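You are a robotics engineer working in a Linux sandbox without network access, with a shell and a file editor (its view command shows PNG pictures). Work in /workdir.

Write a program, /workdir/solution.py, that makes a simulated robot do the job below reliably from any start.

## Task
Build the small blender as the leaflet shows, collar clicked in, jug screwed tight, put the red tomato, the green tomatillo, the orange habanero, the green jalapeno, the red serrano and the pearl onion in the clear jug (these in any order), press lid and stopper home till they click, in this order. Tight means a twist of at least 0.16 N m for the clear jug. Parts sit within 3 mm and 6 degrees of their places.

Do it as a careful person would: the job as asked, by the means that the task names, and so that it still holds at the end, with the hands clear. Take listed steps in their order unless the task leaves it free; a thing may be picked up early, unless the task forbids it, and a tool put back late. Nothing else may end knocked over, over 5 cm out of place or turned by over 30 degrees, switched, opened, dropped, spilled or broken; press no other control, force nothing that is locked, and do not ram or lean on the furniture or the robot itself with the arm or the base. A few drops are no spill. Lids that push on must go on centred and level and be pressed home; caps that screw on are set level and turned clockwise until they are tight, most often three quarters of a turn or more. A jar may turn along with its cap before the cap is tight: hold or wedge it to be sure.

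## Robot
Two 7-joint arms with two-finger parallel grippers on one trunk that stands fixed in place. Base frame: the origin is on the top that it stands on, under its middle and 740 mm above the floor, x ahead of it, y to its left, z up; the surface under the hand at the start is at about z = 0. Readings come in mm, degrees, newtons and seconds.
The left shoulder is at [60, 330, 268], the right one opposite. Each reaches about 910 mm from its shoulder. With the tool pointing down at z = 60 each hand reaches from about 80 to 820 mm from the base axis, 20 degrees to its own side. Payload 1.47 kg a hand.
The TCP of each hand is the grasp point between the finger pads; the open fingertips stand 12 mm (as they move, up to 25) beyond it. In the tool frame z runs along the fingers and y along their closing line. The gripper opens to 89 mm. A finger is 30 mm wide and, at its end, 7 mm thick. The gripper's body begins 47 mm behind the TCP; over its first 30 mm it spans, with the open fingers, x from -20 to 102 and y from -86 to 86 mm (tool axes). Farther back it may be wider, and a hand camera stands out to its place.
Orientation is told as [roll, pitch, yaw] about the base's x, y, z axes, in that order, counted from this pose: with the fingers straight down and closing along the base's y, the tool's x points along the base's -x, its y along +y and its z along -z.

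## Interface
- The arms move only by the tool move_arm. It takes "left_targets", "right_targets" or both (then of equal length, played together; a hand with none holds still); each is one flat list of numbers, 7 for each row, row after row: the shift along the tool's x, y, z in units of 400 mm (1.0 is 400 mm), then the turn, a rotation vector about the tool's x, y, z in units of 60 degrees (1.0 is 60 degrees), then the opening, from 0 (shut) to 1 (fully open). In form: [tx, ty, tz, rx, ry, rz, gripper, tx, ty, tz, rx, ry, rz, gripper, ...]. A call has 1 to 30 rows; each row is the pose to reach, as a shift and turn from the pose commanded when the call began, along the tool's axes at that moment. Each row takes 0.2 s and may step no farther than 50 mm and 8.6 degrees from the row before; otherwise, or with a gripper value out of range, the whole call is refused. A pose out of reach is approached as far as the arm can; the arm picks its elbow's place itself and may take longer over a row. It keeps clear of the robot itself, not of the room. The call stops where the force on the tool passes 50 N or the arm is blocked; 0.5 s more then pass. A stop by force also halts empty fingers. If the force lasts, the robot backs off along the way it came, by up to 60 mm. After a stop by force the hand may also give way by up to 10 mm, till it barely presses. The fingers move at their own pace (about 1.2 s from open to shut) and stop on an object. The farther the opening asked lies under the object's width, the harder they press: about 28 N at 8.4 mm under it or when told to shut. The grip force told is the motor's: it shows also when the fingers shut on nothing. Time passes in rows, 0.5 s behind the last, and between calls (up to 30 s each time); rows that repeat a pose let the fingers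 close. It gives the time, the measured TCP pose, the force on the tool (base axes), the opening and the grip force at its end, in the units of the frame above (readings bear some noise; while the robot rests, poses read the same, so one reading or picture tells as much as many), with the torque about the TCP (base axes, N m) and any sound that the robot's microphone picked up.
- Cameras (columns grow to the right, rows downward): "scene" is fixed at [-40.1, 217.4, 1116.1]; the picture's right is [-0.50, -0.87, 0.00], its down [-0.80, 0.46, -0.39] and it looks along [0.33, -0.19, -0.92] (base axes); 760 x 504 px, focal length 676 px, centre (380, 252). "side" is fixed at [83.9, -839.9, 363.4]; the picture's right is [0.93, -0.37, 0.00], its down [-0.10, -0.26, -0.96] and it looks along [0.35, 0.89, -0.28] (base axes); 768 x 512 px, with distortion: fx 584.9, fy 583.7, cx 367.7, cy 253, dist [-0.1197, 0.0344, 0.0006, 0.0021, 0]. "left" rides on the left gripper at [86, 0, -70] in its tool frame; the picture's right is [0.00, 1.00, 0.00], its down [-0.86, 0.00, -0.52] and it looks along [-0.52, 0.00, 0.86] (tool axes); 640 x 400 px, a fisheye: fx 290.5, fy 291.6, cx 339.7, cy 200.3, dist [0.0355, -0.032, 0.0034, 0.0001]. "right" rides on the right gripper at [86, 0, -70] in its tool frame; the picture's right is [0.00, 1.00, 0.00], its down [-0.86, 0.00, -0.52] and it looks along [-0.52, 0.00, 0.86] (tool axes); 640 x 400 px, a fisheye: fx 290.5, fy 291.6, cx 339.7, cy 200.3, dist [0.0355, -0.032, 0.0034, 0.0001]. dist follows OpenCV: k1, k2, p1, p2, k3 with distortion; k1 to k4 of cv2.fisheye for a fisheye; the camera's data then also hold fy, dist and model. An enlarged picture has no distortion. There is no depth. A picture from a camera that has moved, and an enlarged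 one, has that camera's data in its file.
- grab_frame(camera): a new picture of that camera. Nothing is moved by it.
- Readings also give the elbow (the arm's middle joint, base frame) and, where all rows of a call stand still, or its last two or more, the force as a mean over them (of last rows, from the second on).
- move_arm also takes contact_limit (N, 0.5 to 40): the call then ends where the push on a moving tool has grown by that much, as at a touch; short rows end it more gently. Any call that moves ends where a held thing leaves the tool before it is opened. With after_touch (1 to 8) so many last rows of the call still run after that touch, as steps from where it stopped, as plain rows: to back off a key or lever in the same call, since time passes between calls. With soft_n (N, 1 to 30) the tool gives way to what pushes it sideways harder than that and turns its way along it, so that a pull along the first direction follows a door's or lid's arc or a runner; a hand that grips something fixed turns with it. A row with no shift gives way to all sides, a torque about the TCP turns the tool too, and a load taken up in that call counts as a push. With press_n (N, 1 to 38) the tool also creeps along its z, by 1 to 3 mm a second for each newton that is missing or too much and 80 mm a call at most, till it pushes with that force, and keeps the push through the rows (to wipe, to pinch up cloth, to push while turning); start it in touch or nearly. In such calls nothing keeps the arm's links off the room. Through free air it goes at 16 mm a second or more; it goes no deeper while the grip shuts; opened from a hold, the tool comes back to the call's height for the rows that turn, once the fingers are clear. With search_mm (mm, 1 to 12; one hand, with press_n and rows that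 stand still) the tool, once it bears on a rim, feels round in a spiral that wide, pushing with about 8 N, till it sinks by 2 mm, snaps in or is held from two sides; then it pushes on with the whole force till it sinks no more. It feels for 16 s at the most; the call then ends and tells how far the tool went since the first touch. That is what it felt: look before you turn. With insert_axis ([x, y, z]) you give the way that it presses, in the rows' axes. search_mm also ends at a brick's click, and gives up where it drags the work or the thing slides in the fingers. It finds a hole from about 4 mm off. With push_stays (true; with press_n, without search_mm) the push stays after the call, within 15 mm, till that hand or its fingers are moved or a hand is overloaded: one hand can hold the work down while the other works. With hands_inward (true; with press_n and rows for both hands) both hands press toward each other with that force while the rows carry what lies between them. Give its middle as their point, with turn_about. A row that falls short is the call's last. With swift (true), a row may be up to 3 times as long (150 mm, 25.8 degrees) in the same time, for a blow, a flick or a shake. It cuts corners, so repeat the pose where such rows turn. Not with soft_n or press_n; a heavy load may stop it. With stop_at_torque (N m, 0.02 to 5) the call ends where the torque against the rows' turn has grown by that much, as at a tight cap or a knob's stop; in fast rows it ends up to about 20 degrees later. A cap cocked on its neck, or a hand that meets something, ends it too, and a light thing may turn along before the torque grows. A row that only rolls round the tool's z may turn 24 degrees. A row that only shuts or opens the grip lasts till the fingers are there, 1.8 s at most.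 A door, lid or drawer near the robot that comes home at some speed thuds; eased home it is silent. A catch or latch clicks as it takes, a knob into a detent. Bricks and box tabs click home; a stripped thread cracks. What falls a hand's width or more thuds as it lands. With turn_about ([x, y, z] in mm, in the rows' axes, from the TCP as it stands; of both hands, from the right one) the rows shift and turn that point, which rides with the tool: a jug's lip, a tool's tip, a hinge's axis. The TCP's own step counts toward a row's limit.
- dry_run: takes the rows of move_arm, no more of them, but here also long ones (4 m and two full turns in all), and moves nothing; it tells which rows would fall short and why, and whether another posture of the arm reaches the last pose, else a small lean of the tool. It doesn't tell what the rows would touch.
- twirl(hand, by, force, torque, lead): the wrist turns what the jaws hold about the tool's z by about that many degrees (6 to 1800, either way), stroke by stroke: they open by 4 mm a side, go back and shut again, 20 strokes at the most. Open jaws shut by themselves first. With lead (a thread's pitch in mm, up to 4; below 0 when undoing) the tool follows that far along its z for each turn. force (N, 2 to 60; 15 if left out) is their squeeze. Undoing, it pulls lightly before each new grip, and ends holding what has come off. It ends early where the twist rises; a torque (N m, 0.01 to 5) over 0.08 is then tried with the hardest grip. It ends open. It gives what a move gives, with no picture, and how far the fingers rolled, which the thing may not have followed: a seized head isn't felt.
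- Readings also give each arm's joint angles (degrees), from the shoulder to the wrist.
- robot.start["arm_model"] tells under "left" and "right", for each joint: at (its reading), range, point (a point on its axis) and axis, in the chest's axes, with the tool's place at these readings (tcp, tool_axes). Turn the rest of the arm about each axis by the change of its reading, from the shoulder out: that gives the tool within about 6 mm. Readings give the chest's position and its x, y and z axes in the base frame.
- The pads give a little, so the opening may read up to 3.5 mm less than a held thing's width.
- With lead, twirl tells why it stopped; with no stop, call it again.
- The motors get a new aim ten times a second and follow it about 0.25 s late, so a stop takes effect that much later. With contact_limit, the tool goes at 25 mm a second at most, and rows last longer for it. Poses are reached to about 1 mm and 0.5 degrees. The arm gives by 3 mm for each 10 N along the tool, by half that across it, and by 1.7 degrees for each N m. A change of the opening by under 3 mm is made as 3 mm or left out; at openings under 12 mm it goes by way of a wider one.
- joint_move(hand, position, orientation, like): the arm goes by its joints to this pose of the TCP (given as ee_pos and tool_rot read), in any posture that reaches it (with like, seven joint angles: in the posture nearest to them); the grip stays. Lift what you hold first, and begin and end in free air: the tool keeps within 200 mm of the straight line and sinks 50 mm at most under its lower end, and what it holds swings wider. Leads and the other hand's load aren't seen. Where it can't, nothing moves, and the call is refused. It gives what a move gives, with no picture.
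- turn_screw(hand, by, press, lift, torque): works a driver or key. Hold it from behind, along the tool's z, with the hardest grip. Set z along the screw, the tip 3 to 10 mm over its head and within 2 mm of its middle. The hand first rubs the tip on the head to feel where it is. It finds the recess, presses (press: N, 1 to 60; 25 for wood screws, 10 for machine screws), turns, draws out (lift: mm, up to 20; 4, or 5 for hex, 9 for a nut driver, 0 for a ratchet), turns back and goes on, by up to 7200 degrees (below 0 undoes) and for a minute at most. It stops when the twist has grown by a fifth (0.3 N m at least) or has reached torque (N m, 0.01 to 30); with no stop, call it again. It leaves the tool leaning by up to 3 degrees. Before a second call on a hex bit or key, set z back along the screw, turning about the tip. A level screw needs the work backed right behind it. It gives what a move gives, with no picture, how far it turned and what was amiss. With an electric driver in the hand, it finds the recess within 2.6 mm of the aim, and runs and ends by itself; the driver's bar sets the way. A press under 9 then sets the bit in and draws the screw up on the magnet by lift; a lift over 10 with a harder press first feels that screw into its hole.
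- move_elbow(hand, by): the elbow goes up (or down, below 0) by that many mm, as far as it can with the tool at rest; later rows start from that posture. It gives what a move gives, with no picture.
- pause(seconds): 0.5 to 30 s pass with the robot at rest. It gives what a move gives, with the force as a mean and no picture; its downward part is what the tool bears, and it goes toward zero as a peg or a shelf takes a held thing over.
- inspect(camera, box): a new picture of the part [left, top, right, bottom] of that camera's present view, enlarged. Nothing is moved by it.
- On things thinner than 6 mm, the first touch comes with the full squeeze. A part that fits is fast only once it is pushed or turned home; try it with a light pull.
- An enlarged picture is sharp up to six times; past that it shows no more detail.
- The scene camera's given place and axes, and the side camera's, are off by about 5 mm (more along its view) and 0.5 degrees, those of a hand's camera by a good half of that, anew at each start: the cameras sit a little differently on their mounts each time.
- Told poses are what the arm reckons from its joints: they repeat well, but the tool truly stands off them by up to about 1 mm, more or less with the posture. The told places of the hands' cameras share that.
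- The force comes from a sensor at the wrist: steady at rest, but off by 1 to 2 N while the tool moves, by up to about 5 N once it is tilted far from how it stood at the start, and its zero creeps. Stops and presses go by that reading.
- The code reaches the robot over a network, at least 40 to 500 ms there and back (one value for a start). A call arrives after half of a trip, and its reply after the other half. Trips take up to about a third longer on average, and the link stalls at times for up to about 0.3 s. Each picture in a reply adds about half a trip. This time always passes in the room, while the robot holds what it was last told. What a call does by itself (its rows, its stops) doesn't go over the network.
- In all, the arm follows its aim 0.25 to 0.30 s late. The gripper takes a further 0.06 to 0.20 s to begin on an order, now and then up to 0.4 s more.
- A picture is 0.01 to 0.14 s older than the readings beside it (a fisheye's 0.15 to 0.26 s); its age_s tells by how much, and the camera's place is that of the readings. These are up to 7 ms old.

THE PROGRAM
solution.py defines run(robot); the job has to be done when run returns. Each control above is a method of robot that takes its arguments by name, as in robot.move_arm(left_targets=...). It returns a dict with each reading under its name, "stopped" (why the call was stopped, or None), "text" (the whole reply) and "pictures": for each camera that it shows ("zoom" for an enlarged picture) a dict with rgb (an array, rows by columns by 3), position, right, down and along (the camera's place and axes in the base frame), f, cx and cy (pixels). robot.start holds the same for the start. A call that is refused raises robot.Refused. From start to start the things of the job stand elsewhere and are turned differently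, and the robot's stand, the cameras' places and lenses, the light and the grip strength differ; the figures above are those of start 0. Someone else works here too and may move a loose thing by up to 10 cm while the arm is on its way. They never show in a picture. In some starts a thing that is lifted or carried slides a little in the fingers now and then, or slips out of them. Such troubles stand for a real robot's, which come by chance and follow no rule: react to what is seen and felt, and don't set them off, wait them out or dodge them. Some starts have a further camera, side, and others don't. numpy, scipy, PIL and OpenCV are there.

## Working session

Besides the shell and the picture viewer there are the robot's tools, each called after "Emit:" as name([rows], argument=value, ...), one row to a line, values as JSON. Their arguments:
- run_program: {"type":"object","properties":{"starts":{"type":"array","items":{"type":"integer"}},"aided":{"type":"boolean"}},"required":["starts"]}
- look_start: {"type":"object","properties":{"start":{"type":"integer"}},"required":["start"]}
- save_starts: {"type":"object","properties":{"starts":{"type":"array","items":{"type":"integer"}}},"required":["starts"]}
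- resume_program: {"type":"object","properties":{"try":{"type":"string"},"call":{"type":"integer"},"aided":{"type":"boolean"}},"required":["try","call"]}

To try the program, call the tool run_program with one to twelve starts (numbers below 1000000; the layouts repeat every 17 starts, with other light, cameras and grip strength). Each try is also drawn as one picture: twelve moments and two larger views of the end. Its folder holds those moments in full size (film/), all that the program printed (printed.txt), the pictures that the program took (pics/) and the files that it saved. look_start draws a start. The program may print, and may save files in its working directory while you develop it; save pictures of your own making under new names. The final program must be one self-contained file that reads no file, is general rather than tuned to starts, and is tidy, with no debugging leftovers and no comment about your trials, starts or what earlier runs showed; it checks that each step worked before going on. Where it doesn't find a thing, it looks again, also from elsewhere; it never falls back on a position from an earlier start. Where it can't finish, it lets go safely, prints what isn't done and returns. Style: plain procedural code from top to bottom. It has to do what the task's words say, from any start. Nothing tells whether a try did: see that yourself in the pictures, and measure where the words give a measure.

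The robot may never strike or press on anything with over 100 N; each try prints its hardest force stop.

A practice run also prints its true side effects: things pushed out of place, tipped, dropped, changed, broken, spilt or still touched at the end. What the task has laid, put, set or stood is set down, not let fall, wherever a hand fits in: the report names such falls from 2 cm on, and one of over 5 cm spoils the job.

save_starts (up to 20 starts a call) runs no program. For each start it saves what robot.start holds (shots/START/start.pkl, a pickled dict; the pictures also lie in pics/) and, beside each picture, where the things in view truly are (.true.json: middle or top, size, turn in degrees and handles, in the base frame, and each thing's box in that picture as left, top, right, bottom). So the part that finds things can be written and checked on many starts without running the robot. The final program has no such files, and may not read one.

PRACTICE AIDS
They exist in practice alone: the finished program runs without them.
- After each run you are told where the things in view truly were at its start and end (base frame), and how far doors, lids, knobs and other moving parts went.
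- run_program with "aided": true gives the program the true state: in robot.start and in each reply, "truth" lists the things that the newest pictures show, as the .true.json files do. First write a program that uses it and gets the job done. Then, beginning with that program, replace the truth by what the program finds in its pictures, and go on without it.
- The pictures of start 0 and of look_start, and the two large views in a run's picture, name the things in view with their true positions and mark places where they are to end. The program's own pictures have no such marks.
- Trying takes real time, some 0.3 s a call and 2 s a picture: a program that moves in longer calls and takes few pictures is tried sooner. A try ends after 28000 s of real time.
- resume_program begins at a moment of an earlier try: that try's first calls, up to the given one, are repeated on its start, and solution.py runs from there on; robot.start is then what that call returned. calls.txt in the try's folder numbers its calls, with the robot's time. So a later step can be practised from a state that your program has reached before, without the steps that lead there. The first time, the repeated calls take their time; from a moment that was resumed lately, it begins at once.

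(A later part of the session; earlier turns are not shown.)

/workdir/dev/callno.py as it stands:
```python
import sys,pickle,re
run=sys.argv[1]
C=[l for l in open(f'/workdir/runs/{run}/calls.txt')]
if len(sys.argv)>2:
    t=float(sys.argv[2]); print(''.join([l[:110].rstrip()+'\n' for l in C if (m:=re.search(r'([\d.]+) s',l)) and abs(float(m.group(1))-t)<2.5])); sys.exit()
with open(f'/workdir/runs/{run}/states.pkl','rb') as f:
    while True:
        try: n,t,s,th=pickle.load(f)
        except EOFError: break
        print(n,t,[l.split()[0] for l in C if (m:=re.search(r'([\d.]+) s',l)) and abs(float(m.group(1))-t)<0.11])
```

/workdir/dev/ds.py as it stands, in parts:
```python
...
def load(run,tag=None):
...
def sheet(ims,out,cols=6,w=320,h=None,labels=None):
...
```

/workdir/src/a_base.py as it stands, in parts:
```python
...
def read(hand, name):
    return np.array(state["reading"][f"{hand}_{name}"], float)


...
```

```bash
cd /workdir; cat src/g_place.py
```

```text
# ---------------------------------------------------------------- setting in place

# Heights over the table of a part's foot: when let go, when just clear of its seat, and while it is lined up.
SEATS = {"collar": (93, 106, 135), "rotor": (86, 104, 135), "gasket": (112, 128, 148), "jug": (109, 115, 130),
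         "lid": (247, 257, 315), "stopper": (266, 278, 305)}
RIM_HEIGHT = 254


def seat_for(name, held, yaw):
    """The tool's pose when a thing is where it is to be let go.

    The fingers don't fit into the collar, so the gasket's free side is dipped down to its seat.
    """
    if name in VEGETABLES:
        return shift(axis_point(RIM_HEIGHT - 29)) @ downward(yaw)
    centre = axis_point(SEATS[name][0])
    pose = shift(centre) @ turn(Z, yaw + bearing(things["motor"][:3, 0])) @ np.linalg.inv(held)
    if name == "gasket":
        free = unit(pose[:3, 1] * [1, 1, 0]) * np.sign(held[1, 3])
        pose = shift(centre - 22.7 * free) @ turn(np.cross(Z, free), 13) @ shift(24 * free - centre) @ pose
    return pose


def orbited(pose, by):
    centre = axis_point(pose[2, 3])
    return shift(centre) @ turn(Z, by) @ shift(-centre) @ pose


def ways_to_seat(name, hand, held):
    options = []
    for yaw in (0, 180) if name == "collar" else range(0, 360, 15):
        pose = seat_for(name, held, yaw)
        hover = shift(0, 0, 90 if name in VEGETABLES else SEATS[name][2] - SEATS[name][0]) @ pose
        path = [above(hand, hover), hover, pose] + [orbited(pose, by) for by in (-35, -70) if name == "jug"]
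        options.append(option(hand, path, GRIPS[name][1], yaw=yaw))
    return options


def bring(name, hand, checked):
    """Carries a thing over its seat, and gives the way taken and the tool's pose for letting go, or None.

    With checked, the other hand has just measured the blender, so it may be hidden from this one.
    """
    way = start_on(ways_to_seat(name, hand, state["held"][hand][1]), state["built"])
    before = axis_point(0)
    if not way or not (name == "jug" or sight_blender(hand, 110) or checked):
        return None
    if np.linalg.norm(axis_point(0) - before) > 5 or not move(hand, way["path"][1]):
        return None
    state["tried"].append(way)
    if not (sight_hanging_jug(hand) if name == "jug" else sight_blender(hand, 5) or checked):
        return None
    if name not in (*VEGETABLES, "jug"):
        sight_load(hand)
    return seat_for(name, state["held"][hand][1], way["yaw"])


def feel_in(name, hand, height):
    """Slides a part round a widening spiral under a light push until the tool has sunk below that height."""
    axes, centre = tool(hand)[:3, :3], carry(np.linalg.inv(tool(hand)), axis_point(SEATS[name][0]))
    angles = np.arange(73) * np.pi / 6
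    offsets = 0.1 * angles[:, None] * np.transpose([np.cos(angles), np.sin(angles), 0 * angles]) @ axes
    wiggles = 7 * np.sin(0.8 * angles) * (name == "collar")
    for first in range(0, 72, 6):
        if tool(hand)[2, 3] < height:
            break
        rows = [row(hand, shift(offsets[i] - offsets[first]) @ turn(axes[2], wiggles[i] - wiggles[first]))
                for i in range(first + 1, first + 7)]
        play(hand, rows, turn_about=centre.tolist(), insert_axis=(-axes[2]).tolist(), press_n=2, soft_n=3)
    return tool(hand)[2, 3] < height


def lower(name, hand, goal):
    """Lowers a thing into its place, feeling for the way in if it lands on an edge; true once it is in."""
    if name in VEGETABLES:
        move(hand, shift(0, 0, 60) @ goal)
        touch(hand, goal, 4)
        return tool(hand)[2, 3] < goal[2, 3] + 15
    rest, clear, _ = SEATS[name]
    state["heard"] = ""
    settle(hand, shift(0, 0, clear - rest) @ goal)
    if not touch(hand, shift(0, 0, rest - clear - 6) @ tool(hand)):
        return False
    if name == "gasket":
        return tool(hand)[2, 3] < goal[2, 3] + 5
    if not feel_in(name, hand, goal[2, 3] + (1.7 if name == "jug" else 2.5)):
        return False
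    return name != "jug" or catch_thread(hand)


def release(name, hand):
    """Lets go of a thing that is in its place."""
    if name in VEGETABLES:
        let_go(hand, state["opening"][hand] + 6)
    else:
        yaw = bearing((tool(hand) @ state["held"][hand][1])[:3, 0])
        things[name] = shift(axis_point(SEATS[name][0] - 1)) @ turn(Z, yaw)
        nudge(hand, 0.5 * Z)
        let_go(hand, GRIPS[name][1] + {"gasket": 3.5, "jug": 22}.get(name, 11))
    state["built"].append(name)


def put_in(name):
    """Takes a thing to its place in the blender and lets go of it there; gives the hand, still at that place."""
    for _ in range(5):
        try:
            hand = pick_up(name)
            for attempt in range(3):
                if attempt:
                    find_blender([other(hand)])
                    slide_back([other(hand)])
                goal = bring(name, hand, attempt > 0)
                if goal is not None and lower(name, hand, goal):
                    release(name, hand)
                    return hand
            put_back(hand)
        except Slipped:
            hand = next(hand for hand in HANDS if state["held"][hand])
            fall = (tool(hand) @ state["held"][hand][1])[:2, 3]
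            if name in VEGETABLES and np.linalg.norm(fall - axis_point(0)[:2]) < 25:
                release(name, hand)
                return hand
            state["leads"][name] = [np.array([*place, 20]) for place in (fall, state["origin"][:2, 3])]
            back_off(name, hand)
    raise Trouble(f"the {name} didn't get into its place")


def sight_gasket(hand):
    """Looks into the collar and gives the gasket's pose."""
    for aside in 0, 50, -50:
        view = look_at(axis_point(100), [hand], 170, aside, 5) and sight_blender(hand, 8)
        if view:
            hanging = [shift(axis_point(106)) @ tilt @ shift(0, 0, -2) for tilt in tipped(12, 8)[1:]]
            pose, support = measure("gasket", [shift(axis_point(100)), *hanging], view, 1.5, 1.5)
            if support > 0.3:
                return pose
        else:
            find_blender([hand])
    raise Trouble("the gasket doesn't show in the collar")


def tamp_gasket(pose, aside):
    """Presses the raised side of a hanging gasket down with the corner of one fingertip; gives the hand."""
    raised = bearing(-pose[:3, 2]) + aside
    tips = [shift(axis_point(103)) @ turn(Z, raised - side * 90) @ shift(-2.5, side * 29.5, 0) @ downward(0, 35)
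            @ shift(15, 0, -tip_reach(12)) for side in (1, -1)]
    way = start_on([option(hand, [above(hand, tip), shift(0, 0, 40) @ tip, tip], 12) for hand in HANDS for tip in tips],
                   state["built"])
    if not way:
        raise Trouble("the gasket hangs out of reach")
    hand, (_, over, tip) = way["hand"], way["path"]
    set_opening(hand, 12)
    move(hand, over)
    settle(hand, shift(0, 0, 15) @ tip)
    touch(hand, tip, 8)
    move(hand, over, 8)
    withdraw(hand)
    return hand


def press_home(name, hand, height, opening):
    """Presses a part's face at that height down with the fingertips, harder step by step, until it clicks."""
    heading = bearing(tool(hand)[:3, 0])
    nudge(hand, 30 * Z, pace=10)
    set_opening(hand, opening)
    for off in 0, 40, -40:
        pose = shift(axis_point(height + tip_reach(opening))) @ downward(heading + off)
        move(hand, shift(0, 0, 28) @ pose)
        settle(hand, shift(0, 0, 8) @ pose)
        touch(hand, shift(0, 0, -2) @ pose)
        for push in range(6, 37, 5):
            wait(hand, 4, press_n=push, soft_n=2)
            if "snap" in state["heard"] or "click" in state["heard"]:
                return withdraw(hand)
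        nudge(hand, 28 * Z, pace=5)
    raise Trouble(f"the {name} didn't click home")


# ---------------------------------------------------------------- screwing the jug on

def twist(hand):
    """The torque with which the jug resists a clockwise turn, in N m, plus the sensor's offset."""
    lever = (tool(hand)[:3, 3] - axis_point(RIM_HEIGHT)) / 1000
    return (read(hand, "ft_torque") + np.cross(lever, force(hand)))[2]


def orbit(hand, by, **options):
    """Turns the held jug about its axis while pressing it down lightly; gives how far the hand turned."""
    start = tool(hand)
    up, count = start[2, :3], int(abs(by) / 4.01) + 1
    rows = [row(hand, turn(up, by * min(i / count, 1))) for i in range(1, count + 4)]
    centre = carry(np.linalg.inv(start), axis_point(112))
    play(hand, rows, turn_about=centre.tolist(), insert_axis=(-up).tolist(), press_n=2, **options)
    return rotation_of(tool(hand) @ np.linalg.inv(start))[2]


def catch_thread(hand):
    """Gives the jug a first part turn and tries it with a light pull; true if the thread holds it."""
    turned = sum(orbit(hand, -20, soft_n=2, stop_at_torque=0.2) for _ in range(3))
    pose = tool(hand)
    if touch(hand, shift(0, 0, 7) @ pose, 4):
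        move(hand, pose, 2, hold=1)
        return True
    move(hand, orbited(tool(hand), -turned / 2))
    move(hand, orbited(tool(hand), -turned / 2))
    return False


def rim_pinch(around, heading):
    return things["jug"] @ turn(Z, around) @ shift(49.8, 0, 147.3) @ turn(Y, 5) @ downward(heading)


def stroke(hand):
    """Pinches the jug's wall and turns it clockwise as far as the arm goes; true once it is tight.

    It is tight when the twist is well over what is asked and grows no more, as the motor unit begins to turn along.
    """
    wait(hand)
    offset, rest, turned, twists = twist(hand), force(hand), 0, [0]
    if not 3 < set_opening(hand, 0) < 9:
        return False
    while turned < (130 if twists[-1] < 0.1 else 160) and len(twists) < 45:
        if twists[-1] < 0.1 and np.linalg.norm((force(hand) - rest)[:2]) > 3:
            wait(hand, 4, soft_n=1)
        by = orbit(hand, -10 if twists[-1] < 0.1 else -3)
        things["jug"] = shift(0, 0, max(by / 55, 104 - things["jug"][2, 3])) @ orbited(things["jug"], by)
        turned -= by
        twists.append(twist(hand) - offset)
        if min(twists[-2:]) > 0.38 or (min(twists[-4:]) > 0.22 and twists[-1] < twists[-4] + 0.03):
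            return True
    return False


def screw_tight():
    """Turns the jug clockwise by its rim, stroke by stroke, until the twist shows that it is tight."""
    for _ in range(7):
        options = []
        for around in range(40, 321, 20):
            for heading in 90, -90:
                pose = rim_pinch(around, heading)
                path = [shift(0, 0, 70) @ pose, *(orbited(pose, -by) for by in range(0, 141, 35))]
                options += [option(hand, [above(hand, path[0]), *path], 30, pinch=(around, heading)) for hand in HANDS]
        way = start_on(options, state["built"])
        hand, before = way and way["hand"], axis_point(0)
        if not (way and sight_blender(hand, 110) and np.linalg.norm(axis_point(0) - before) < 10
                and move(hand, way["path"][1]) and sight_blender(hand, 8)):
            find_blender(HANDS)
            continue
        set_opening(hand, 30)
        settle(hand, shift(0, 0, 25) @ rim_pinch(*way["pinch"]), 0.6)
        tight = not touch(hand, rim_pinch(*way["pinch"])) and stroke(hand)
        set_opening(hand, 30)
        withdraw(hand)
        if tight:
            things["jug"][2, 3] = 104
            return
    raise Trouble("the jug didn't come tight")
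```

```bash
cd /workdir; cat dev/sh.sh; W=170 dev/sh.sh 043_start0 | grep -n -i -E "gasket|slip|BACKOFF" | head -60; cat runs/043_start0/printed.txt
```

```text
#!/bin/bash
# sh.sh run_dir [from] [to] : compact log
awk -v a=${2:-0} -v b=${3:-99999} '{t=($1+0>0)?$1+0:t} t>=a && t<=b' /workdir/runs/$1/log.txt | grep -v "reaches\|start_on : [lr]\|measure blender\|measure motor" | sed 's/TRUE //g; s/  */ /g; s/\.0\([], ]\)/\1/g' | cut -c1-${W:-140}
32: 213 measure gasket: #25 sup 0.83 err [-1.8 0.28 -4.37] tilt 1.7/0
33: 223 measure gasket: #26 sup 0.92 err [0.36 0.92 0.51] tilt 0.1/0
35: 234 take gasket right: True w=3.9 f=25.8 gasket [288, 330, 138] yaw -93 tilt 5 z [134, 143]
36:BACKOFF 237.3 gasket [290.3 281.3 400. ] 0 22.4 gasket [288, 329, 247] yaw -93 tilt 5 z [243, 252]
38: 249 sight gasket left: #27 False 
39: 252 sight gasket left: #28 False 
41: 291 measure gasket: #35 sup 0.43 err [-0.07 -2.52 5.31] tilt 1.4/157
42: 291 sight gasket left: #35 False err [0. 1.4 7. ] tilt 0.0/157
43: 297 measure gasket: #36 sup 0.40 err [ 5.21 -940.85 -10.25] tilt 1.8/157
44: 297 sight gasket right: #36 False err [0. 1.4 7. ] tilt 0.0/157
45: 304 measure gasket: #37 sup 0.39 err [ 0.03 -7.68 -9.61] tilt 1.9/157
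46: 304 sight gasket left: #37 False err [0. 1.4 7. ] tilt 0.0/157
48: 343 measure gasket: #44 sup 0.49 err [ 1.04 -2.16 8.21] tilt 1.5/157
49: 343 sight gasket left: #44 False err [0. 1.4 7. ] tilt 0.0/157
50: 350 measure gasket: #45 sup 0.27 err [ 6.52 -930.86 -7.16] tilt 2.3/157
51: 350 sight gasket right: #45 False err [0. 1.4 7. ] tilt 0.0/157
52: 357 measure gasket: #46 sup 0.46 err [-0.8 -3.01 0.28] tilt 1.2/157
53: 357 sight gasket left: #46 False err [0. 1.4 7. ] tilt 0.0/157
Stopped because the gasket wasn't found. Not done: laying the gasket in, screwing the jug on, putting the tomato in, putting the tomatillo in, putting the onion in, putting the habanero in, putting the jalapeno in, putting the serrano in, pressing the lid home, pressing the stopper home.
```

```bash
cd /workdir; cat src/b_view.py src/d_spot.py; cat dev/log*.py | head -120
```

```text
# ---------------------------------------------------------------- pictures

def as_view(picture, hand):
    """A picture with its camera's pose in the frame of the tool that carries it."""
    camera = shift(picture["position"])
    camera[:3, :3] = np.transpose([picture["right"], picture["down"], picture["along"]])
    return dict(picture, hand=hand, tool=tool(hand), camera=relative(tool(hand), camera),
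                width=float(read(hand, "grip_width")), load=state["held"][hand])


def eye(view):
    return view["tool"] @ state["mount"][view["hand"]] @ view["camera"]


def project(view, points):
    x, y, z = np.moveaxis(carry(np.linalg.inv(eye(view)), points), -1, 0)
    if view.get("model") == "fisheye":
        off = np.hypot(x, y) + 1e-9
        angle = np.minimum(np.arctan2(off, z), 1.4)
        scale = angle * np.polyval([*view["dist"][::-1], 1], angle ** 2) / off
    else:
        scale = 1 / np.maximum(z, 1)
    return np.stack([view["cx"] + view["f"] * x * scale, view["cy"] + view.get("fy", view["f"]) * y * scale], -1)


def wide_view(hand):
    wait(hand, 2)
    return as_view(call("grab_frame", camera=hand)["pictures"][hand], hand)


def close_view(hand, point, radius):
    """An enlarged picture of what lies within a radius of a point."""
    wait(hand, 2)
    lens = dict(state["lens"][hand], tool=tool(hand))
    corners = project(lens, point + radius * np.array([(1, 0), (-1, 0), (0, 1), (0, -1)]) @ eye(lens)[:3, :2].T)
    size = np.array(lens["rgb"].shape[1::-1])
    first = np.clip(corners.min(0), 0, size - 40)
    box = np.hstack([first, np.clip(corners.max(0), first + 40, size)])
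    return as_view(call("inspect", camera=hand, box=box.round().astype(int).tolist())["pictures"]["zoom"], hand)


def viewpoint(point, heading, pitch, distance):
    """The tool pose from which the hand's camera looks straight at a point."""
    pose = downward(heading, pitch)
    return placed(pose, point - carry(pose, np.array([86, 0, -70]) + distance * np.array([-0.517, 0, 0.856])))


# ---------------------------------------------------------------- spotting things by colour and outline

def oval(length, width=None, count=20):
    """An outline, counter-clockwise; with a negative length it runs the other way, as round a hole."""
    angles = np.linspace(0, 2 * np.pi, count, endpoint=False)
    return np.stack([length * np.cos(angles), abs(width or length) * np.sin(angles)], 1)


def polygon(corners, count):
    corners = np.array([*corners, corners[0]], float)
    marks = np.hstack([0, np.cumsum(np.linalg.norm(np.diff(corners, axis=0), axis=1))])
    return np.transpose([np.interp(np.linspace(0, marks[-1], count, endpoint=False), marks, c) for c in corners.T])


# Middle and half width of the hue, and the saturation that makes it plain.
HUES = {"red": (5, 16, 0.35), "orange": (31, 12, 0.22), "lime": (70, 18, 0.3), "green": (104, 19, 0.25),
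        "teal": (163, 25, 0.15)}

# Colour, heights of the outline, its slack, how deep the colour reaches in from it,
# the turns to try, and the outlines seen from above.
LOOKS = {
    "leaflet": ("grey", (0,), 12, 24, (-6, -3, 0, 3, 6), [polygon([(40, 215), (0, 215), (0, -215), (40, -215)], 60)[:32]]),
    "motor": ("grey", (90,), 7, 14, [0], [oval(56, count=30), oval(-12, count=8)]),
    "collar": ("dark", (10, 26), 4.5, 11, [0], [oval(29, count=24), oval(-10, count=8)]),
    "rotor": ("grey", (21,), 5, 20, [0], [oval(23)]),
    "gasket": ("red", (17,), 2.7, 2.7, [0], [oval(24), oval(-18.7)]),
    "jug": ("grey", (52,), 8, 22, range(0, 360, 10),
            [polygon([(-75, -25), (-62, -25), (-42, -44), (75, -54), (75, 54), (-42, 44), (-62, 25), (-75, 25)], 44)]),
    "lid": ("teal", (20,), 7, 14, [0], [oval(57, count=30), oval(-14, count=6)]),
    "stopper": ("dark", (14, 30), 4.5, 15, [0], [oval(19)]),
    "tomato": ("red", (26,), 6, 10, [0], [oval(21)]),
    "tomatillo": ("lime", (24,), 6, 10, [0], [oval(18.5)]),
    "onion": ("white", (24,), 5, 10, [0], [oval(17)]),
    "habanero": ("orange", (23,), 5, 8, [0], [oval(14.5)]),
    "jalapeno": ("green", (18,), 4.5, 8, range(0, 180, 10), [oval(23, 10)]),
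    "serrano": ("red", (16,), 4.5, 7, range(0, 180, 10), [oval(23, 8)]),
}


def ramp(value, start, end):
    return np.clip((value - start) / (end - start), 0, 1)


def shades(rgb, colour):
    """For each pixel, a level that is higher on a thing of this colour than beside it, and how well the colour fits."""
    high, low = rgb.max(-1), rgb.min(-1)
    saturation = (high - low) / (high + 12)
    if colour in HUES:
        hue, spread, plain = HUES[colour]
        fits = ramp(abs(wrap(cv2.cvtColor(rgb, cv2.COLOR_RGB2HSV)[..., 0] - hue)), spread + 3, spread - 3)
        return fits * saturation / plain, fits
    level = {"dark": -np.log(high + 8) / 0.3, "white": np.log(low + 8) / 0.25, "grey": -saturation / 0.2}[colour]
    return level, ramp(saturation, 0.55, 0.38)


def unblocked(view):
    """A mask of the picture without its border and without the hand that took it."""
    if "unblocked" not in view:
        mask = np.zeros(view["rgb"].shape[:2], np.float32)
        mask[2:-2, 2:-2] = 1
        balls = np.vstack([hand_balls(view["width"])[:-4], [(18, y, -62, 14) for y in range(-50, 51, 10)]])
        centres = carry(view["tool"], balls[:, :3])
        edges = project(view, centres[:, None] + (balls[:, 3:, None] + 4) * oval(1) @ eye(view)[:3, :2].T)
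        for edge in np.clip(edges, -9000, 9000).astype(np.int32):
            cv2.fillPoly(mask, [edge], 0)
        view["unblocked"] = mask
    return view["unblocked"]


def flattened(view, colour, ground, heights, cell):
    """A view laid onto level planes: their shades, which cells it shows, and how steeply it looks at them."""
    rays = np.dstack([ground, np.full(ground.shape[:2], heights[-1])]) - eye(view)[:3, 3]
    distance = np.linalg.norm(rays, axis=-1)
    rgb = cv2.GaussianBlur(view["rgb"].astype(np.float32), (0, 0), max(0.5, 0.3 * cell * view["f"] / distance.min()))
    layers = []
    for height in heights:
        pixels = project(view, np.dstack([ground, np.full(distance.shape, height)]))
        layers.append(shades(sample(rgb, pixels), colour))
    shown = sample(unblocked(view), pixels) * (rays @ eye(view)[:3, 2] > 0.55 * distance)
    return np.array(layers), shown, abs(rays[..., 2]) / distance


def spot(name, views, middle, reach):
    """Where a thing may lie within reach of a point: scores from 0 to 1 and level poses, best first."""
    colour, heights, slack, depth, turns, outlines = LOOKS[name]
    points = np.vstack(outlines)
    outward = np.vstack([unit(np.gradient(line, axis=0)[:, ::-1] * [1, -1]) for line in outlines])
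    probes = points[:, None] + outward[:, None] * np.array([-slack, -depth, slack, 2.3 * slack])[:, None]
    cell = slack / 1.5
    rim = int(np.linalg.norm(probes, axis=-1).max() / cell) + 2
    nx, ny = (np.ones(2) * reach / cell).astype(int)
    ground = middle[:2] + cell * np.moveaxis(np.mgrid[-nx - rim:nx + rim + 1, -ny - rim:ny + rim + 1], 0, -1)

    def window(layer, offset):
        x, y = rim + np.round(offset / cell).astype(int)
        return layer[..., x:x + 2 * nx + 1, y:y + 2 * ny + 1]

    total, weights = np.zeros((2, len(turns), 2 * nx + 1, 2 * ny + 1), np.float32)
    for view in views:
        layers, shown, steepness = flattened(view, colour, ground, heights, cell)
        for i, angle in enumerate(turns):
            votes, cover = 0, 0
            for probe in probes @ turn(Z, angle)[:2, :2].T:
                inner, core, outer, far = (window(layers[:, 0], offset) for offset in probe)
                step = np.clip(np.minimum(inner, core) - np.maximum(outer, far), 0, 1)
                seen = window(shown, probe[0]) * window(shown, probe[2]) / len(probes)
                votes, cover = votes + seen * (step * window(layers[:, 1], probe[0])).max(0), cover + seen
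            weight = (cover * window(steepness, np.zeros(2))) ** 6
            total[i] += weight * ndimage.maximum_filter(votes, 1 + 2 * int(7 / cell) * (len(views) > 1))
            weights[i] += weight
    scores = total / np.maximum(weights, 0.1)
    best = ndimage.gaussian_filter(scores.max(0), 0.7 if len(views) == 1 else 5 / cell)
    peaks = np.argwhere((best == ndimage.maximum_filter(best, int(30 / cell))) & (best > 0.2))
    found = [(scores[:, x, y].max(), shift(ground[x + rim, y + rim], heights[0]) @ turn(Z, turns[scores[:, x, y].argmax()]))
             for x, y in peaks]
    return sorted(found, key=lambda item: -item[0])[:10]
# logging wrappers (dev only)
import functools,traceback
def T(): return state['reading']['time_s']
def _mid(n,P): return carry(P,[0,0,{'jug':75,'motor':92}.get(n,12)])
def _err(n,P):
    n={'blender':'motor'}.get(n,n)
    if n not in TRUE or P is None: return ''
    t=RAW[n]
    if n=='jug': return f"ctr-err {carry(P,[23,0,74.7])-t['centre']} yaw {wrap(bearing(P[:,0])-t['yaw']):.0f} tilt {slant(P):.1f}/{t['tilt']}"
    return f"err {_mid(n,P)-_mid(n,TRUE[n])} tilt {slant(P):.1f}/{t['tilt']}"+(f" yaw {wrap(bearing(P[:,0])-t['yaw'],180):.0f}" if n in('collar','motor','jalapeno','serrano') else '')
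def _tr(n):
    t=RAW.get(n); return f"TRUE {n} {t['centre']} yaw {t['yaw']} tilt {t['tilt']} z {t['foot_top_z']}" if t and 'centre' in t else ''
def logged(name,before=None,after=None):
    f=globals()[name]
    @functools.wraps(f)
    def g(*a,**k):
        TAG.append(name+' '+' '.join(x for x in a if isinstance(x,str)))
        if before: before(*a,**k)
        try: r=f(*a,**k)
        finally: tag=TAG.pop()
        if after:
            try: s=after(r,*a,**k)
            except Exception as e: s=f'logerr {e!r}'
            if s is not None: log(f"{T():6.0f} {'  '*(len(TAG)-1)}{tag}: {s}")
        return r
    globals()[name]=g
NV=[0]
def _keep(r,*a,**k):
    NV[0]+=1; keep(r,TAG[-1],no=NV[0],things={k:v.copy() for k,v in things.items()},t=T())
logged('close_view',after=_keep); logged('wide_view',after=_keep)
logged('survey',after=lambda r,*a:' '.join(f"{n[:4]}:"+','.join('%d'%np.linalg.norm((p-_mid(n,TRUE[n]))[:2]) for p in L[:2]) for n,L in sorted(state['leads'].items()) if n in TRUE and n!='leaflet'))
logged('measure',after=lambda r,n,*a,**k:f"#{NV[0]} sup {r[1]:.2f} {_err(n,r[0])}")
logged('sight',after=lambda r,n,*a,**k:f"#{NV[0]} {r} {_err(n,things.get(n))}" if n in VEGETABLES or not r else None)
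logged('sight_closely'); logged('sight_load'); logged('sight_blender')
logged('solve_mount',after=lambda r,*a:f"{r:.2f}")
logged('calibrate',after=lambda r,h:f"{r} {_err('motor',things['motor'])}")
logged('swing',after=lambda r,h,p,j:None if r else f'refused {p[:3,3]} {j}')
logged('reaches',after=lambda r,*a:None if r else 'falls short')
logged('start_on',after=lambda r,o,*a:'NO WAY of %d'%len(o) if not r else (f"{r['hand']} total {r['total']:.1f} { {k:r[k] for k in r if k in ('yaw','pinch')} } z-axis {r['path'][-1][:3,2]} x-axis {r['path'][-1][:3,0]}" if len(r['path'])>1 else None))
logged('take',after=lambda r,n,h,g:f"{r} w={read(h,'grip_width')} f={read(h,'grasp_force')} {_tr(n)}")
logged('touch',after=lambda r,h,g,*a:f"{r} short {tool(h)[:3,3]-g[:3,3]} F {force(h)} "+(str((tool(h)@state['held'][h][1])[:3,3]-axis_point(0))+_tr(state['held'][h][0]) if state['held'][h] else ''))
logged('orbit',after=lambda r,h,by,**k:f"{r:.0f} tw {twist(h):.2f} F {force(h).round(1)} z {tool(h)[2,3]:.1f} rel {(RAW['jug']['yaw']-RAW['motor']['yaw'])%360:.0f} m {RAW['motor']['yaw']} {RAW['motor']['centre'][:2]} foot {RAW['jug']['foot_top_z'][0]} tilt {RAW['jug']['tilt']}")
for _n in('bring','lower','catch_thread'): logged(_n,after=lambda r,*a:str(r is not None and r is not False))
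logged('back_off',before=lambda n,h:log('BACKOFF',T(),n,tool(h)[:3,3],read(h,'grip_width'),read(h,'grasp_force'),_tr(n))); logged('find_blender',after=lambda r,*a:str(r)); logged('sight_gasket',after=lambda r,*a:f'z {r[2,3]:.1f} tilt {slant(r):.1f} '+_tr('gasket')); logged('feel_in',before=lambda n,h,z:RAW.__setitem__('_t',(T(),tool(h)[:3,3])),after=lambda r,n,h,z:None if T()==RAW['_t'][0] else f'{r} took {T()-RAW["_t"][0]:.0f}s by {tool(h)[:3,3]-RAW["_t"][1]} '+_tr(n)); logged('tamp_gasket',after=lambda r,*a:_tr('gasket')); logged('stroke',before=lambda h:log('offset',round(twist(h),3)),after=lambda r,*a:f'{r}'); logged('pick_up'); logged('locate')
logged('put_in',after=lambda r,n:_tr(n)); logged('press_home',after=lambda r,n,*a:_tr(n)); logged('screw_tight',after=lambda r:_tr('jug')+_tr('gasket'))
def _snap(n):
    def b(*a,**k):
        with open('states.pkl','ab') as f: pickle.dump((n+' '+' '.join(x for x in a if isinstance(x,str)),T(),{k:v for k,v in state.items() if k not in('robot','reading')},dict(things)),f)
    return b
for _n in('fit_collar','fit_rotor','fit_gasket','fit_jug','screw_tight','add_vegetable','fit_lid','fit_stopper'): logged(_n,before=_snap(_n),after=lambda r,*a:'done '+' | '.join(_tr(n) for n in state['built'][-1:]))
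def _jugerr(h):
    P=tool(h)@state['held'][h][1]
    return f"{_err('jug',P)} foot {P[:3,3]-axis_point(0)} motor {_err('motor',things['motor'])} {_tr('jug')}"
logged('sight_hanging_jug',before=lambda h:log('   before',_jugerr(h)),after=lambda r,h:f'{r} '+_jugerr(h))
logged('travel',after=lambda r,h,p,j:None if r else 'NO TRAVEL')
logged('slide_back',before=lambda h:RAW.__setitem__('_t',(T(),)),after=lambda r,*a:None if T()==RAW['_t'][0] else 'SLID '+_tr('motor'))
logged('locate_foot',after=lambda r,p,v:f'gap {r[1]:.2f} moved {r[0][:3,3]-p[:3,3]}')
logged('squeeze_gently',after=lambda r,h,w,n:None if n>10 else f"TIGHTEN {w:.1f} -> {read(h,'grip_width')} f {read(h,'grasp_force')}")
logged('settle',after=lambda r,h,g,*a:f"foot {(tool(h)@state['held'][h][1])[:3,3]-axis_point(0)}" if state['held'][h] else None)
```

```bash
cd /workdir; W=190 dev/sh.sh 043_start0 205 260; grep -n "" runs/043_start0/calls.txt | awk -F: '$1>0' | sed -n '1,3p'; python3 dev/callno.py 043_start0 235; cat dev/ds.py
```

```text
 210 fit_rotor : done rotor [318, 86, 105] yaw 42 tilt 0 z [86, 123]
 213 measure gasket: #25 sup 0.83 err [-1.8 0.28 -4.37] tilt 1.7/0
 223 measure gasket: #26 sup 0.92 err [0.36 0.92 0.51] tilt 0.1/0
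 230 touch right: False short [0.21 0.3 0.85] F [ 0.3 0.1 -0.1] 
 234 take gasket right: True w=3.9 f=25.8 gasket [288, 330, 138] yaw -93 tilt 5 z [134, 143]
BACKOFF 237.3 gasket [290.3 281.3 400. ] 0 22.4 gasket [288, 329, 247] yaw -93 tilt 5 z [243, 252]
 242 swing right: refused [ 297.57 -529.26 398. ] [-40.01 -30.47 -0. 117.08 0. 93.39 -0.02]
 249 sight gasket left: #27 False 
 252 sight gasket left: #28 False 
1:1 0.9 s move_arm
2:2 1.9 s move_arm
3:3 5.6 s joint_move
175 234.1 s move_arm
176 235.4 s move_arm
177 237.3 s move_arm

import sys,glob,pickle,cv2,numpy as np,re
sys.path.insert(0,'/workdir/dev')
_src=''.join(open(f).read() for f in sorted(glob.glob('/workdir/src/*.py')))
exec(compile(_src,'src','exec'))
from gt import *
np.set_printoptions(precision=2,suppress=True,linewidth=200)
class _R0: start=pickle.load(open('/workdir/shots/1/start.pkl','rb'))
begin(_R0)
def load(run,tag=None):
    out=[]
    with open(f'{run}/views.pkl','rb') as f:
        while True:
            try: v=pickle.load(f)
            except EOFError: break
            if tag and not re.match(tag,v['tag']): continue
            v['rgb']=cv2.imdecode(v['rgb'],1); v['run']=run; v['start']=int(run.split('start')[-1]); out.append(v)
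    return out
def runs(a,b=None): return [r for r in sorted(glob.glob('/workdir/runs/*_start*')) if a<=int(r.split('/')[-1].split('_')[0])<=(b or a) and glob.glob(r+'/views.pkl')]
def sheet(ims,out,cols=6,w=320,h=None,labels=None):
    h=h or w; T=[]
    for k,i in enumerate(ims):
        if i.ndim==2: i=np.dstack([i]*3)
        i=np.ascontiguousarray(np.clip(i,0,255).astype(np.uint8)); s=min(w/i.shape[1],h/i.shape[0]); i=cv2.resize(i,None,fx=s,fy=s,interpolation=cv2.INTER_AREA)
        c=np.zeros((h,w,3),np.uint8); c[:i.shape[0],:i.shape[1]]=i[:h,:w]
        if labels: cv2.putText(c,str(labels[k]),(3,13),0,0.45,(0,0,0),3); cv2.putText(c,str(labels[k]),(3,13),0,0.45,(255,255,0),1)
        T.append(c)
    while len(T)%cols: T.append(np.zeros_like(T[0]))
    cv2.imwrite('/workdir/my/'+out,np.vstack([np.hstack(T[i:i+cols]) for i in range(0,len(T),cols)])[...,::-1])
def draw(v,name,pose,gamma=0.65,img=None):
    im=np.ascontiguousarray((255*(v['rgb']/255.)**gamma).astype(np.uint8)) if img is None else img
    P,T,W=visible_edges(name,pose,v)
    for p,w in zip(project(v,carry(pose,P)),W):
        if w>0 and np.all(abs(p)<3000): cv2.circle(im,(int(p[0]*8),int(p[1]*8)),10,(255,0,255),-1,cv2.LINE_AA,3)
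    return im
def reset():
    for h in HANDS: state['mount'][h]=np.eye(4)
def mvals(h,v):
    seat=shift(v['camera'][:3,3]); M=np.linalg.inv(seat)@state['mount'][h]@seat
    return np.r_[M[:3,3],rotation_of(M)]
RUN={int(r.split('start')[-1]):r for r in runs(32,34)}
import os
MO=pickle.load(open('/workdir/my/mounts.pkl','rb')) if os.path.exists('/workdir/my/mounts.pkl') else {}
def use(v):
    state['mount'][v['hand']]=v['mount'] if not np.allclose(v['mount'],np.eye(4)) else MO.get((v['start'],v['hand']),np.eye(4)); return v
```

View /workdir/runs/043_start0/film.png

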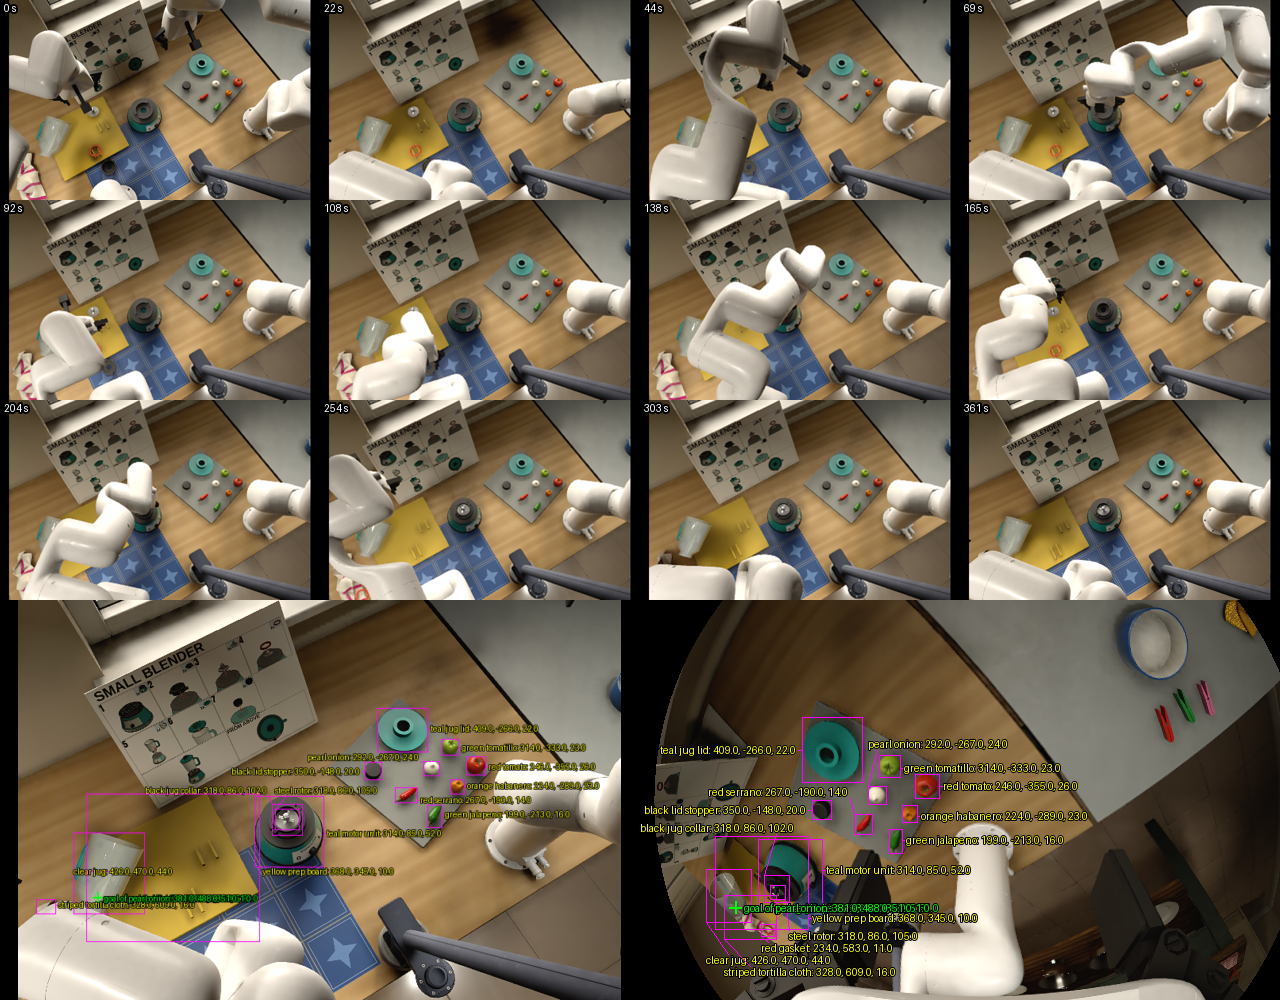

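```bash
cd /workdir; cat > dev/t30.py <<'E'
exec(open('/workdir/dev/ds.py').read())
V=[v for v in load('/workdir/runs/043_start0') if v['no'] in (26,27,28,35,37,44,46,29,30)]
print([(v['no'],v['tag']) for v in V])
sheet([(255*(v['rgb']/255.)**0.7) for v in V],'m1.png',3,520,400,[f"{v['no']} {v['tag']}" for v in V])
E
python3 dev/t30.py; cat src/c_edges.py; cat dev/gt.py
```

```text
[(26, 'sight_closely gasket right'), (27, 'sight gasket left'), (28, 'sight gasket left'), (29, 'survey '), (30, 'survey '), (35, 'sight gasket left'), (37, 'sight gasket left'), (44, 'sight gasket left'), (46, 'sight gasket left')]


# ---------------------------------------------------------------- measuring parts by their edges

# solid: rings of material that hide what lies behind them (inner and outer radius, foot, top).
# rings: circular edges (radius, height, weight). walls: cones whose outline shows (radius and
# height at both ends, weight). lines: straight edges (both ends, weight).
MODELS = {
    "motor": dict(
        solid=[(12, 56, 80, 92), (30, 37, 92, 103)],
        rings=[(56, 92, 1), (56, 80, 1), (12, 92, 1), (12, 80, 1)]),
    "slots": dict(
        lines=[((s * 29.6, y * 7.4, 103), (s * 35.4, y * 8.8, 103), 1) for s in (1, -1) for y in (1, -1)]
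        + [((x, -4.5, 103), (x, 4.5, 103), -0.7) for x in (-37, -30, 30, 37)]),
    "collar": dict(
        solid=[(9.9, 29, 0, 4), (25, 29, 0, 20)],
        rings=[(29, 20, 1), (29, 0, 0.5), (25, 20, 1), (9.9, 4, 1), (9.9, 0, 0.5)],
        walls=[(29, 8, 29, 20, 1)]),
    "tab left": dict(solid=[(0, 29, 0, 20)], lines=[((s * 30.5, s * 4.5, 7), (s * 37.5, s * 4.5, 7), 1) for s in (1, -1)]),
    "tab right": dict(solid=[(0, 29, 0, 20)], lines=[((s * 30.5, s * -4.5, 7), (s * 37.5, s * -4.5, 7), 1) for s in (1, -1)]),
    "tab end": dict(solid=[(0, 29, 0, 20)], lines=[((s * 38, -4, 7), (s * 38, 4, 7), 1) for s in (1, -1)]),
    "rotor": dict(
        solid=[(0, 24, 11, 13), (0, 6.5, 13, 37)],
        rings=[(24.1, 13, 1), (24.1, 11, 0.3)],
        walls=[(6.5, 22, 6.5, 35, 1)]),
    "gasket": dict(
        solid=[(18.7, 24, 0, 4)],
        rings=[(24, 4, 1), (24, 0, 1), (18.7, 4, 1), (18.7, 0, 1)]),
    "lid": dict(
        solid=[(15, 57, 10, 13), (15, 23, 13, 28)],
        rings=[(57, 13, 1), (23, 28, 1), (15, 28, 1)]),
    "stopper": dict(
        solid=[(0, 18.6, 9.4, 22.3)],
        rings=[(18.6, 22.3, 1), (18.9, 9.4, 1)],
        walls=[(19, 11, 19, 21, 1)]),
    "jug's foot": dict(
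        solid=[(21.7, 24.1, 0, 11)],
        rings=[(24.1, 0, 1), (21.7, 0, 0.7)],
        walls=[(24.1, 1, 24.1, 11, 2), (24.6, 14, 38.6, 29, 1)]),
    "jug": dict(
        rings=[(53.3, 149.3, 1), (24.1, 0, 1)],
        walls=[(42.8, 33, 53.2, 147, 1), (24.6, 14, 38.6, 29, 1), (24.1, 1, 24.1, 11, 1)],
        tubes=[((60, 0, 56), (78, 0, 59), 7.2, 1), ((87, 0, 75), (89, 0, 118), 7.2, 1),
               ((64, 0, 134), (78, 0, 134), 7.2, 1)]),
}


def blender_model():
    """The edges of the blender as far as it is built, in the motor's frame."""
    plate = [(56, 92, 1), (56, 80, 1)]
    if "collar" not in state["built"]:
        return MODELS["motor"]
    if "jug" not in state["built"]:
        return dict(solid=MODELS["motor"]["solid"] + [(25, 29, 92, 112)], rings=[(29, 112, 1), (25, 112, 1)] + plate)
    solid = [(0, 56, 80, 92), (0, 32, 92, 128), (0, 42, 128, 170), (0, 46, 170, 210), (0, 49, 210, 245)]
    rim = things["jug"][2, 3] + 150
    top = [(53.3, rim, 1), (50.6, rim, 1)]
    if "lid" in state["built"]:
        solid, top = solid + [(0, 57, 256, 259), (15, 23, 259, 274)], [(57, 259, 1), (23, 274, 1), (15, 274, 1)]
    return dict(solid=solid, rings=top + plate, walls=[(42.8, rim - 117, 53.2, rim - 3, 1)])


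def model_edges(name, viewer):
    """Points along a part's edges as seen from a place in its frame: points, tangents, weights."""
    model = MODELS[name]
    chains, lines = [], list(model.get("lines", []))
    for radius, height, weight in model.get("rings", []):
        angles = np.linspace(0, 2 * np.pi, int(24 + 2 * radius), endpoint=False)
        cos, sin = np.cos(angles), np.sin(angles)
        chains.append(np.stack(np.broadcast_arrays(radius * cos, radius * sin, height, -sin, cos, 0, weight), 1))
    for r0, z0, r1, z1, weight in model.get("walls", []):
        share = (r0 + (r1 - r0) * (viewer[2] - z0) / (z1 - z0)) / np.hypot(*viewer[:2])
        for side in (1, -1) if abs(share) < 0.9 else ():
            spin = turn(Z, bearing(viewer) + side * np.degrees(np.arccos(share)))
            lines.append((*carry(spin, [(r0, 0, z0), (r1, 0, z1)]), weight))
    for start, end, radius, weight in model.get("tubes", []):
        aside = radius * unit(np.cross(np.subtract(end, start), viewer - start))
        lines += [(start + side * aside, end + side * aside, weight) for side in (1, -1)]
    for start, end, weight in lines:
        along = np.subtract(end, start)
        points = np.linspace(start, end, int(4 + np.linalg.norm(along) / 3))
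        chains.append(np.hstack([points, np.tile([*unit(along), weight], (len(points), 1))]))
    table = np.vstack(chains)
    return table[:, :3], table[:, 3:6], table[:, 6]


def visible_edges(name, pose, view):
    """The part's edges, with weight zero where the part itself, the fingers or their load hide them."""
    viewer = relative(pose, eye(view))[:3, 3]
    points, tangents, weights = model_edges(name, viewer)
    rays = points[:, None] + unit(viewer - points)[:, None] * np.geomspace(0.5, 110, 28)[:, None]
    radius, height = np.hypot(rays[..., 0], rays[..., 1]), rays[..., 2]
    hidden = np.zeros(radius.shape, bool)
    for inner, outer, foot, top in MODELS[name].get("solid", []):
        hidden |= (radius > inner + 0.02) & (radius < outer - 0.02) & (height > foot + 0.02) & (height < top - 0.02)
    x, y, z = np.moveaxis(carry(relative(view["tool"], pose), rays), -1, 0)
    out, back = abs(y) - view["width"] / 2, tip_reach(view["width"]) - z
    hidden |= (abs(x) < 16.5) & (back > -1) & (out > -0.5) & (out < 9 + 0.25 * back)
    hidden = hidden.any(1)
    if view.get("load") and view["load"][0] not in (name, "jug", "gasket"):
        frame = relative(view["tool"] @ view["load"][1], pose)
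        ends, start = carry(frame, points), carry(frame, viewer)
        for _, radius, *levels in BULK[view["load"][0]]:
            for level in levels:
                share = (level - start[2]) / (ends[:, 2:] - start[2])
                hidden |= (share[:, 0] < 1) & (np.linalg.norm((start + share * (ends - start))[:, :2], axis=1) < radius + 1)
    return points, tangents, weights * ~hidden


def sample(image, pixels):
    pixels = pixels.astype(np.float32)
    return cv2.remap(image, pixels[..., 0], pixels[..., 1], cv2.INTER_LINEAR, borderMode=cv2.BORDER_REPLICATE)


def softened(view, blur):
    if blur not in view:
        view[blur] = cv2.GaussianBlur(np.log(view["rgb"].astype(np.float32) + 14), (0, 0), blur)
    return view[blur]


def in_picture(view, pose, points, tangents):
    """Pixels of edge points, the directions across the edges, and pixels per mm there."""
    pixels = project(view, carry(pose, points))
    along = project(view, carry(pose, points + 0.1 * tangents)) - pixels
    scale = view["f"] / np.linalg.norm(carry(pose, points) - eye(view)[:3, 3], axis=1)
    inside = ((pixels > 4) & (pixels < np.array(view["rgb"].shape[1::-1]) - 5)).all(1)
    return pixels, unit(along[:, ::-1] * [1, -1] + 1e-9), scale, inside


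def contrast(view, pixels, across, blur):
    """How plain an edge is at each pixel, from 0 to 1; the first axis runs along the edges."""
    image = softened(view, blur)
    step = sample(image, pixels + across * blur) - sample(image, pixels - across * blur)
    return np.linalg.norm(ndimage.uniform_filter1d(step, 3, axis=0), axis=-1)


def match_edges(name, pose, view, reach):
    """Finds the picture's edge next to each edge point of the part, up to reach mm away."""
    points, tangents, weights = visible_edges(name, pose, view)
    pixels, across, scale, inside = in_picture(view, pose, points, tangents)
    span = max(3, int(reach * np.median(scale)))
    offsets = np.arange(-span - 1, span + 2)
    strength = contrast(view, pixels[:, None] + across[:, None] * offsets[:, None], across[:, None], 1.3)
    before, here, after = strength[:, :-2], strength[:, 1:-1], strength[:, 2:]
    appeal = (here >= before) * (here >= after) * here / (here + 0.15) * np.exp(-(offsets[1:-1] / span) ** 2)
    best = np.arange(len(points)), appeal.argmax(1)
    bend = np.maximum(2 * here[best] - before[best] - after[best], 1e-6)
    offset = offsets[1:-1][best[1]] + np.clip((after[best] - before[best]) / (2 * bend), -0.5, 0.5)
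    plain = (appeal[best] > 0) * here[best] ** 2 / (here[best] ** 2 + 0.08 ** 2)
    goal, near = pixels + across * offset[:, None], np.maximum(0.35, 1.2 / scale)
    return points, goal, across / scale[:, None], weights * inside, plain, near


def small_move(values):
    return shift(values[:3]) @ turn(values[3:])


def fit_edges(name, pose, views, spread, reach=2.5):
    """Refines a part's pose, which may be off by spread along and about the part's axes.

    Gives the pose and the share of the part's edges that the pictures bear out.
    """
    middle = shift(0, 0, MODELS[name]["rings"][0][1])
    values, firmness = np.zeros(6), np.array(spread, float) ** -2

    def moved(values):
        return pose @ middle @ small_move(values) @ np.linalg.inv(middle)

    def misses(values):
        return np.hstack([((project(view, carry(moved(values), points)) - goal) * across).sum(1)
                          for view, (points, goal, across, *_) in zip(views, matches)])

    for width in np.geomspace(reach, reach / 4, 7):
        matches = [match_edges(name, moved(values), view, width) for view in views]
        weights, plain, near = np.hstack([match[3:] for match in matches])
        miss = misses(values)
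        slopes = np.transpose([misses(values + 0.01 * step) - miss for step in np.eye(6)]) / 0.01
        change = np.zeros(6)
        for tolerance in np.geomspace(width, width / 3, 5):
            trust = 2 * weights * plain / (1 + ((miss + slopes @ change) / tolerance) ** 2) ** 2
            change = -np.linalg.solve(slopes.T * trust @ slopes + np.diag(firmness),
                                      slopes.T * trust @ miss + values * firmness)
        values = values + change
    return moved(values), np.sum(weights * plain * (abs(misses(values)) < near)) / (weights.sum() + 5)


def search_edges(name, pose, view, reach, step):
    """The level shift of a pose, by up to reach, at which the part's edges fit best: score and pose."""
    grid = np.arange(-reach, reach + step / 2, step)
    shifts = np.stack(np.broadcast_arrays(grid[:, None], grid, 0), -1).reshape(-1, 3)
    points, tangents, weights = visible_edges(name, pose, view)
    pixels, across, scale, inside = in_picture(view, pose, points, tangents)
    pixels = project(view, carry(pose, points)[:, None] + shifts)
    strength = contrast(view, pixels, across[:, None], max(1, round(0.5 * step * np.median(scale))))
    scores = (weights * inside) @ (strength / (strength + 0.2)) / (abs(weights) @ inside + 5)
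    return scores.max(), shift(shifts[scores.argmax()]) @ pose


def find_slots(name, pose, view):
    """How well the collar's tabs or the motor's slots show at each degree of half a turn."""
    return np.array([search_edges(name, pose @ turn(Z, yaw), view, 0, 0.8)[0] for yaw in range(180)])


def solve_mount(views, poses):
    """Sets the camera's seat so that the motor, as measured in each view, stands in one place.

    Gives how far the measurements then lie apart.
    """
    hand, seat = views[0]["hand"], shift(views[0]["camera"][:3, 3])
    seen = [carry(relative(eye(view), pose), 92 * Z) for view, pose in zip(views, poses)]

    def misses(values):
        state["mount"][hand] = seat @ small_move(values) @ np.linalg.inv(seat)
        places = np.array([carry(eye(view), point) for view, point in zip(views, seen)])
        return (places - [*places[:, :2].mean(0), 92]) * [1, 1, 0.4]

    values = optimize.least_squares(
        lambda values: np.hstack([misses(values).ravel() / 0.3, values / [3, 3, 4, 0.2, 0.2, 0.2]]), np.zeros(6)).x
    return abs(misses(values)).max()
# truth -> part poses (dev only)
import json,glob,numpy as np
from scipy.spatial.transform import Rotation as _R
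TN={'teal motor unit':'motor','black jug collar':'collar','steel rotor':'rotor','red gasket':'gasket','clear jug':'jug','teal jug lid':'lid','black lid stopper':'stopper','red tomato':'tomato','green tomatillo':'tomatillo','orange habanero':'habanero','green jalapeno':'jalapeno','red serrano':'serrano','pearl onion':'onion','blender leaflet':'leaflet','yellow prep board':'board'}
def _rot(ax,a): return _R.from_rotvec(np.array(ax,float)*a,degrees=True).as_matrix()
def truth_file(n):
    return [t for f in glob.glob(f'/workdir/shots/{n%17}/pics/*.true.json') for t in json.load(open(f))['things']]
def true_poses(lst):
    out={}
    for t in lst:
        if t['name'] not in TN or 'centre' not in t: continue
        n=TN[t['name']]; c=np.array(t['centre'],float); P=np.eye(4); R=_rot([0,0,1],t['yaw'])
        if n=='jug':
            if t['tilt']>45: R=_rot([0,0,1],t['yaw']+2)@_rot([1,0,0],t['tilt'])@_rot([0,0,1],-25)
            c=c-R@[22.7,0,75]
        elif n=='motor': c=c+R@[0,3.5,0]; c[2]=0
        else: c[2]-=t['size'][2]/2
        P[:3,:3]=R; P[:3,3]=c; out[n]=P
    return out
```

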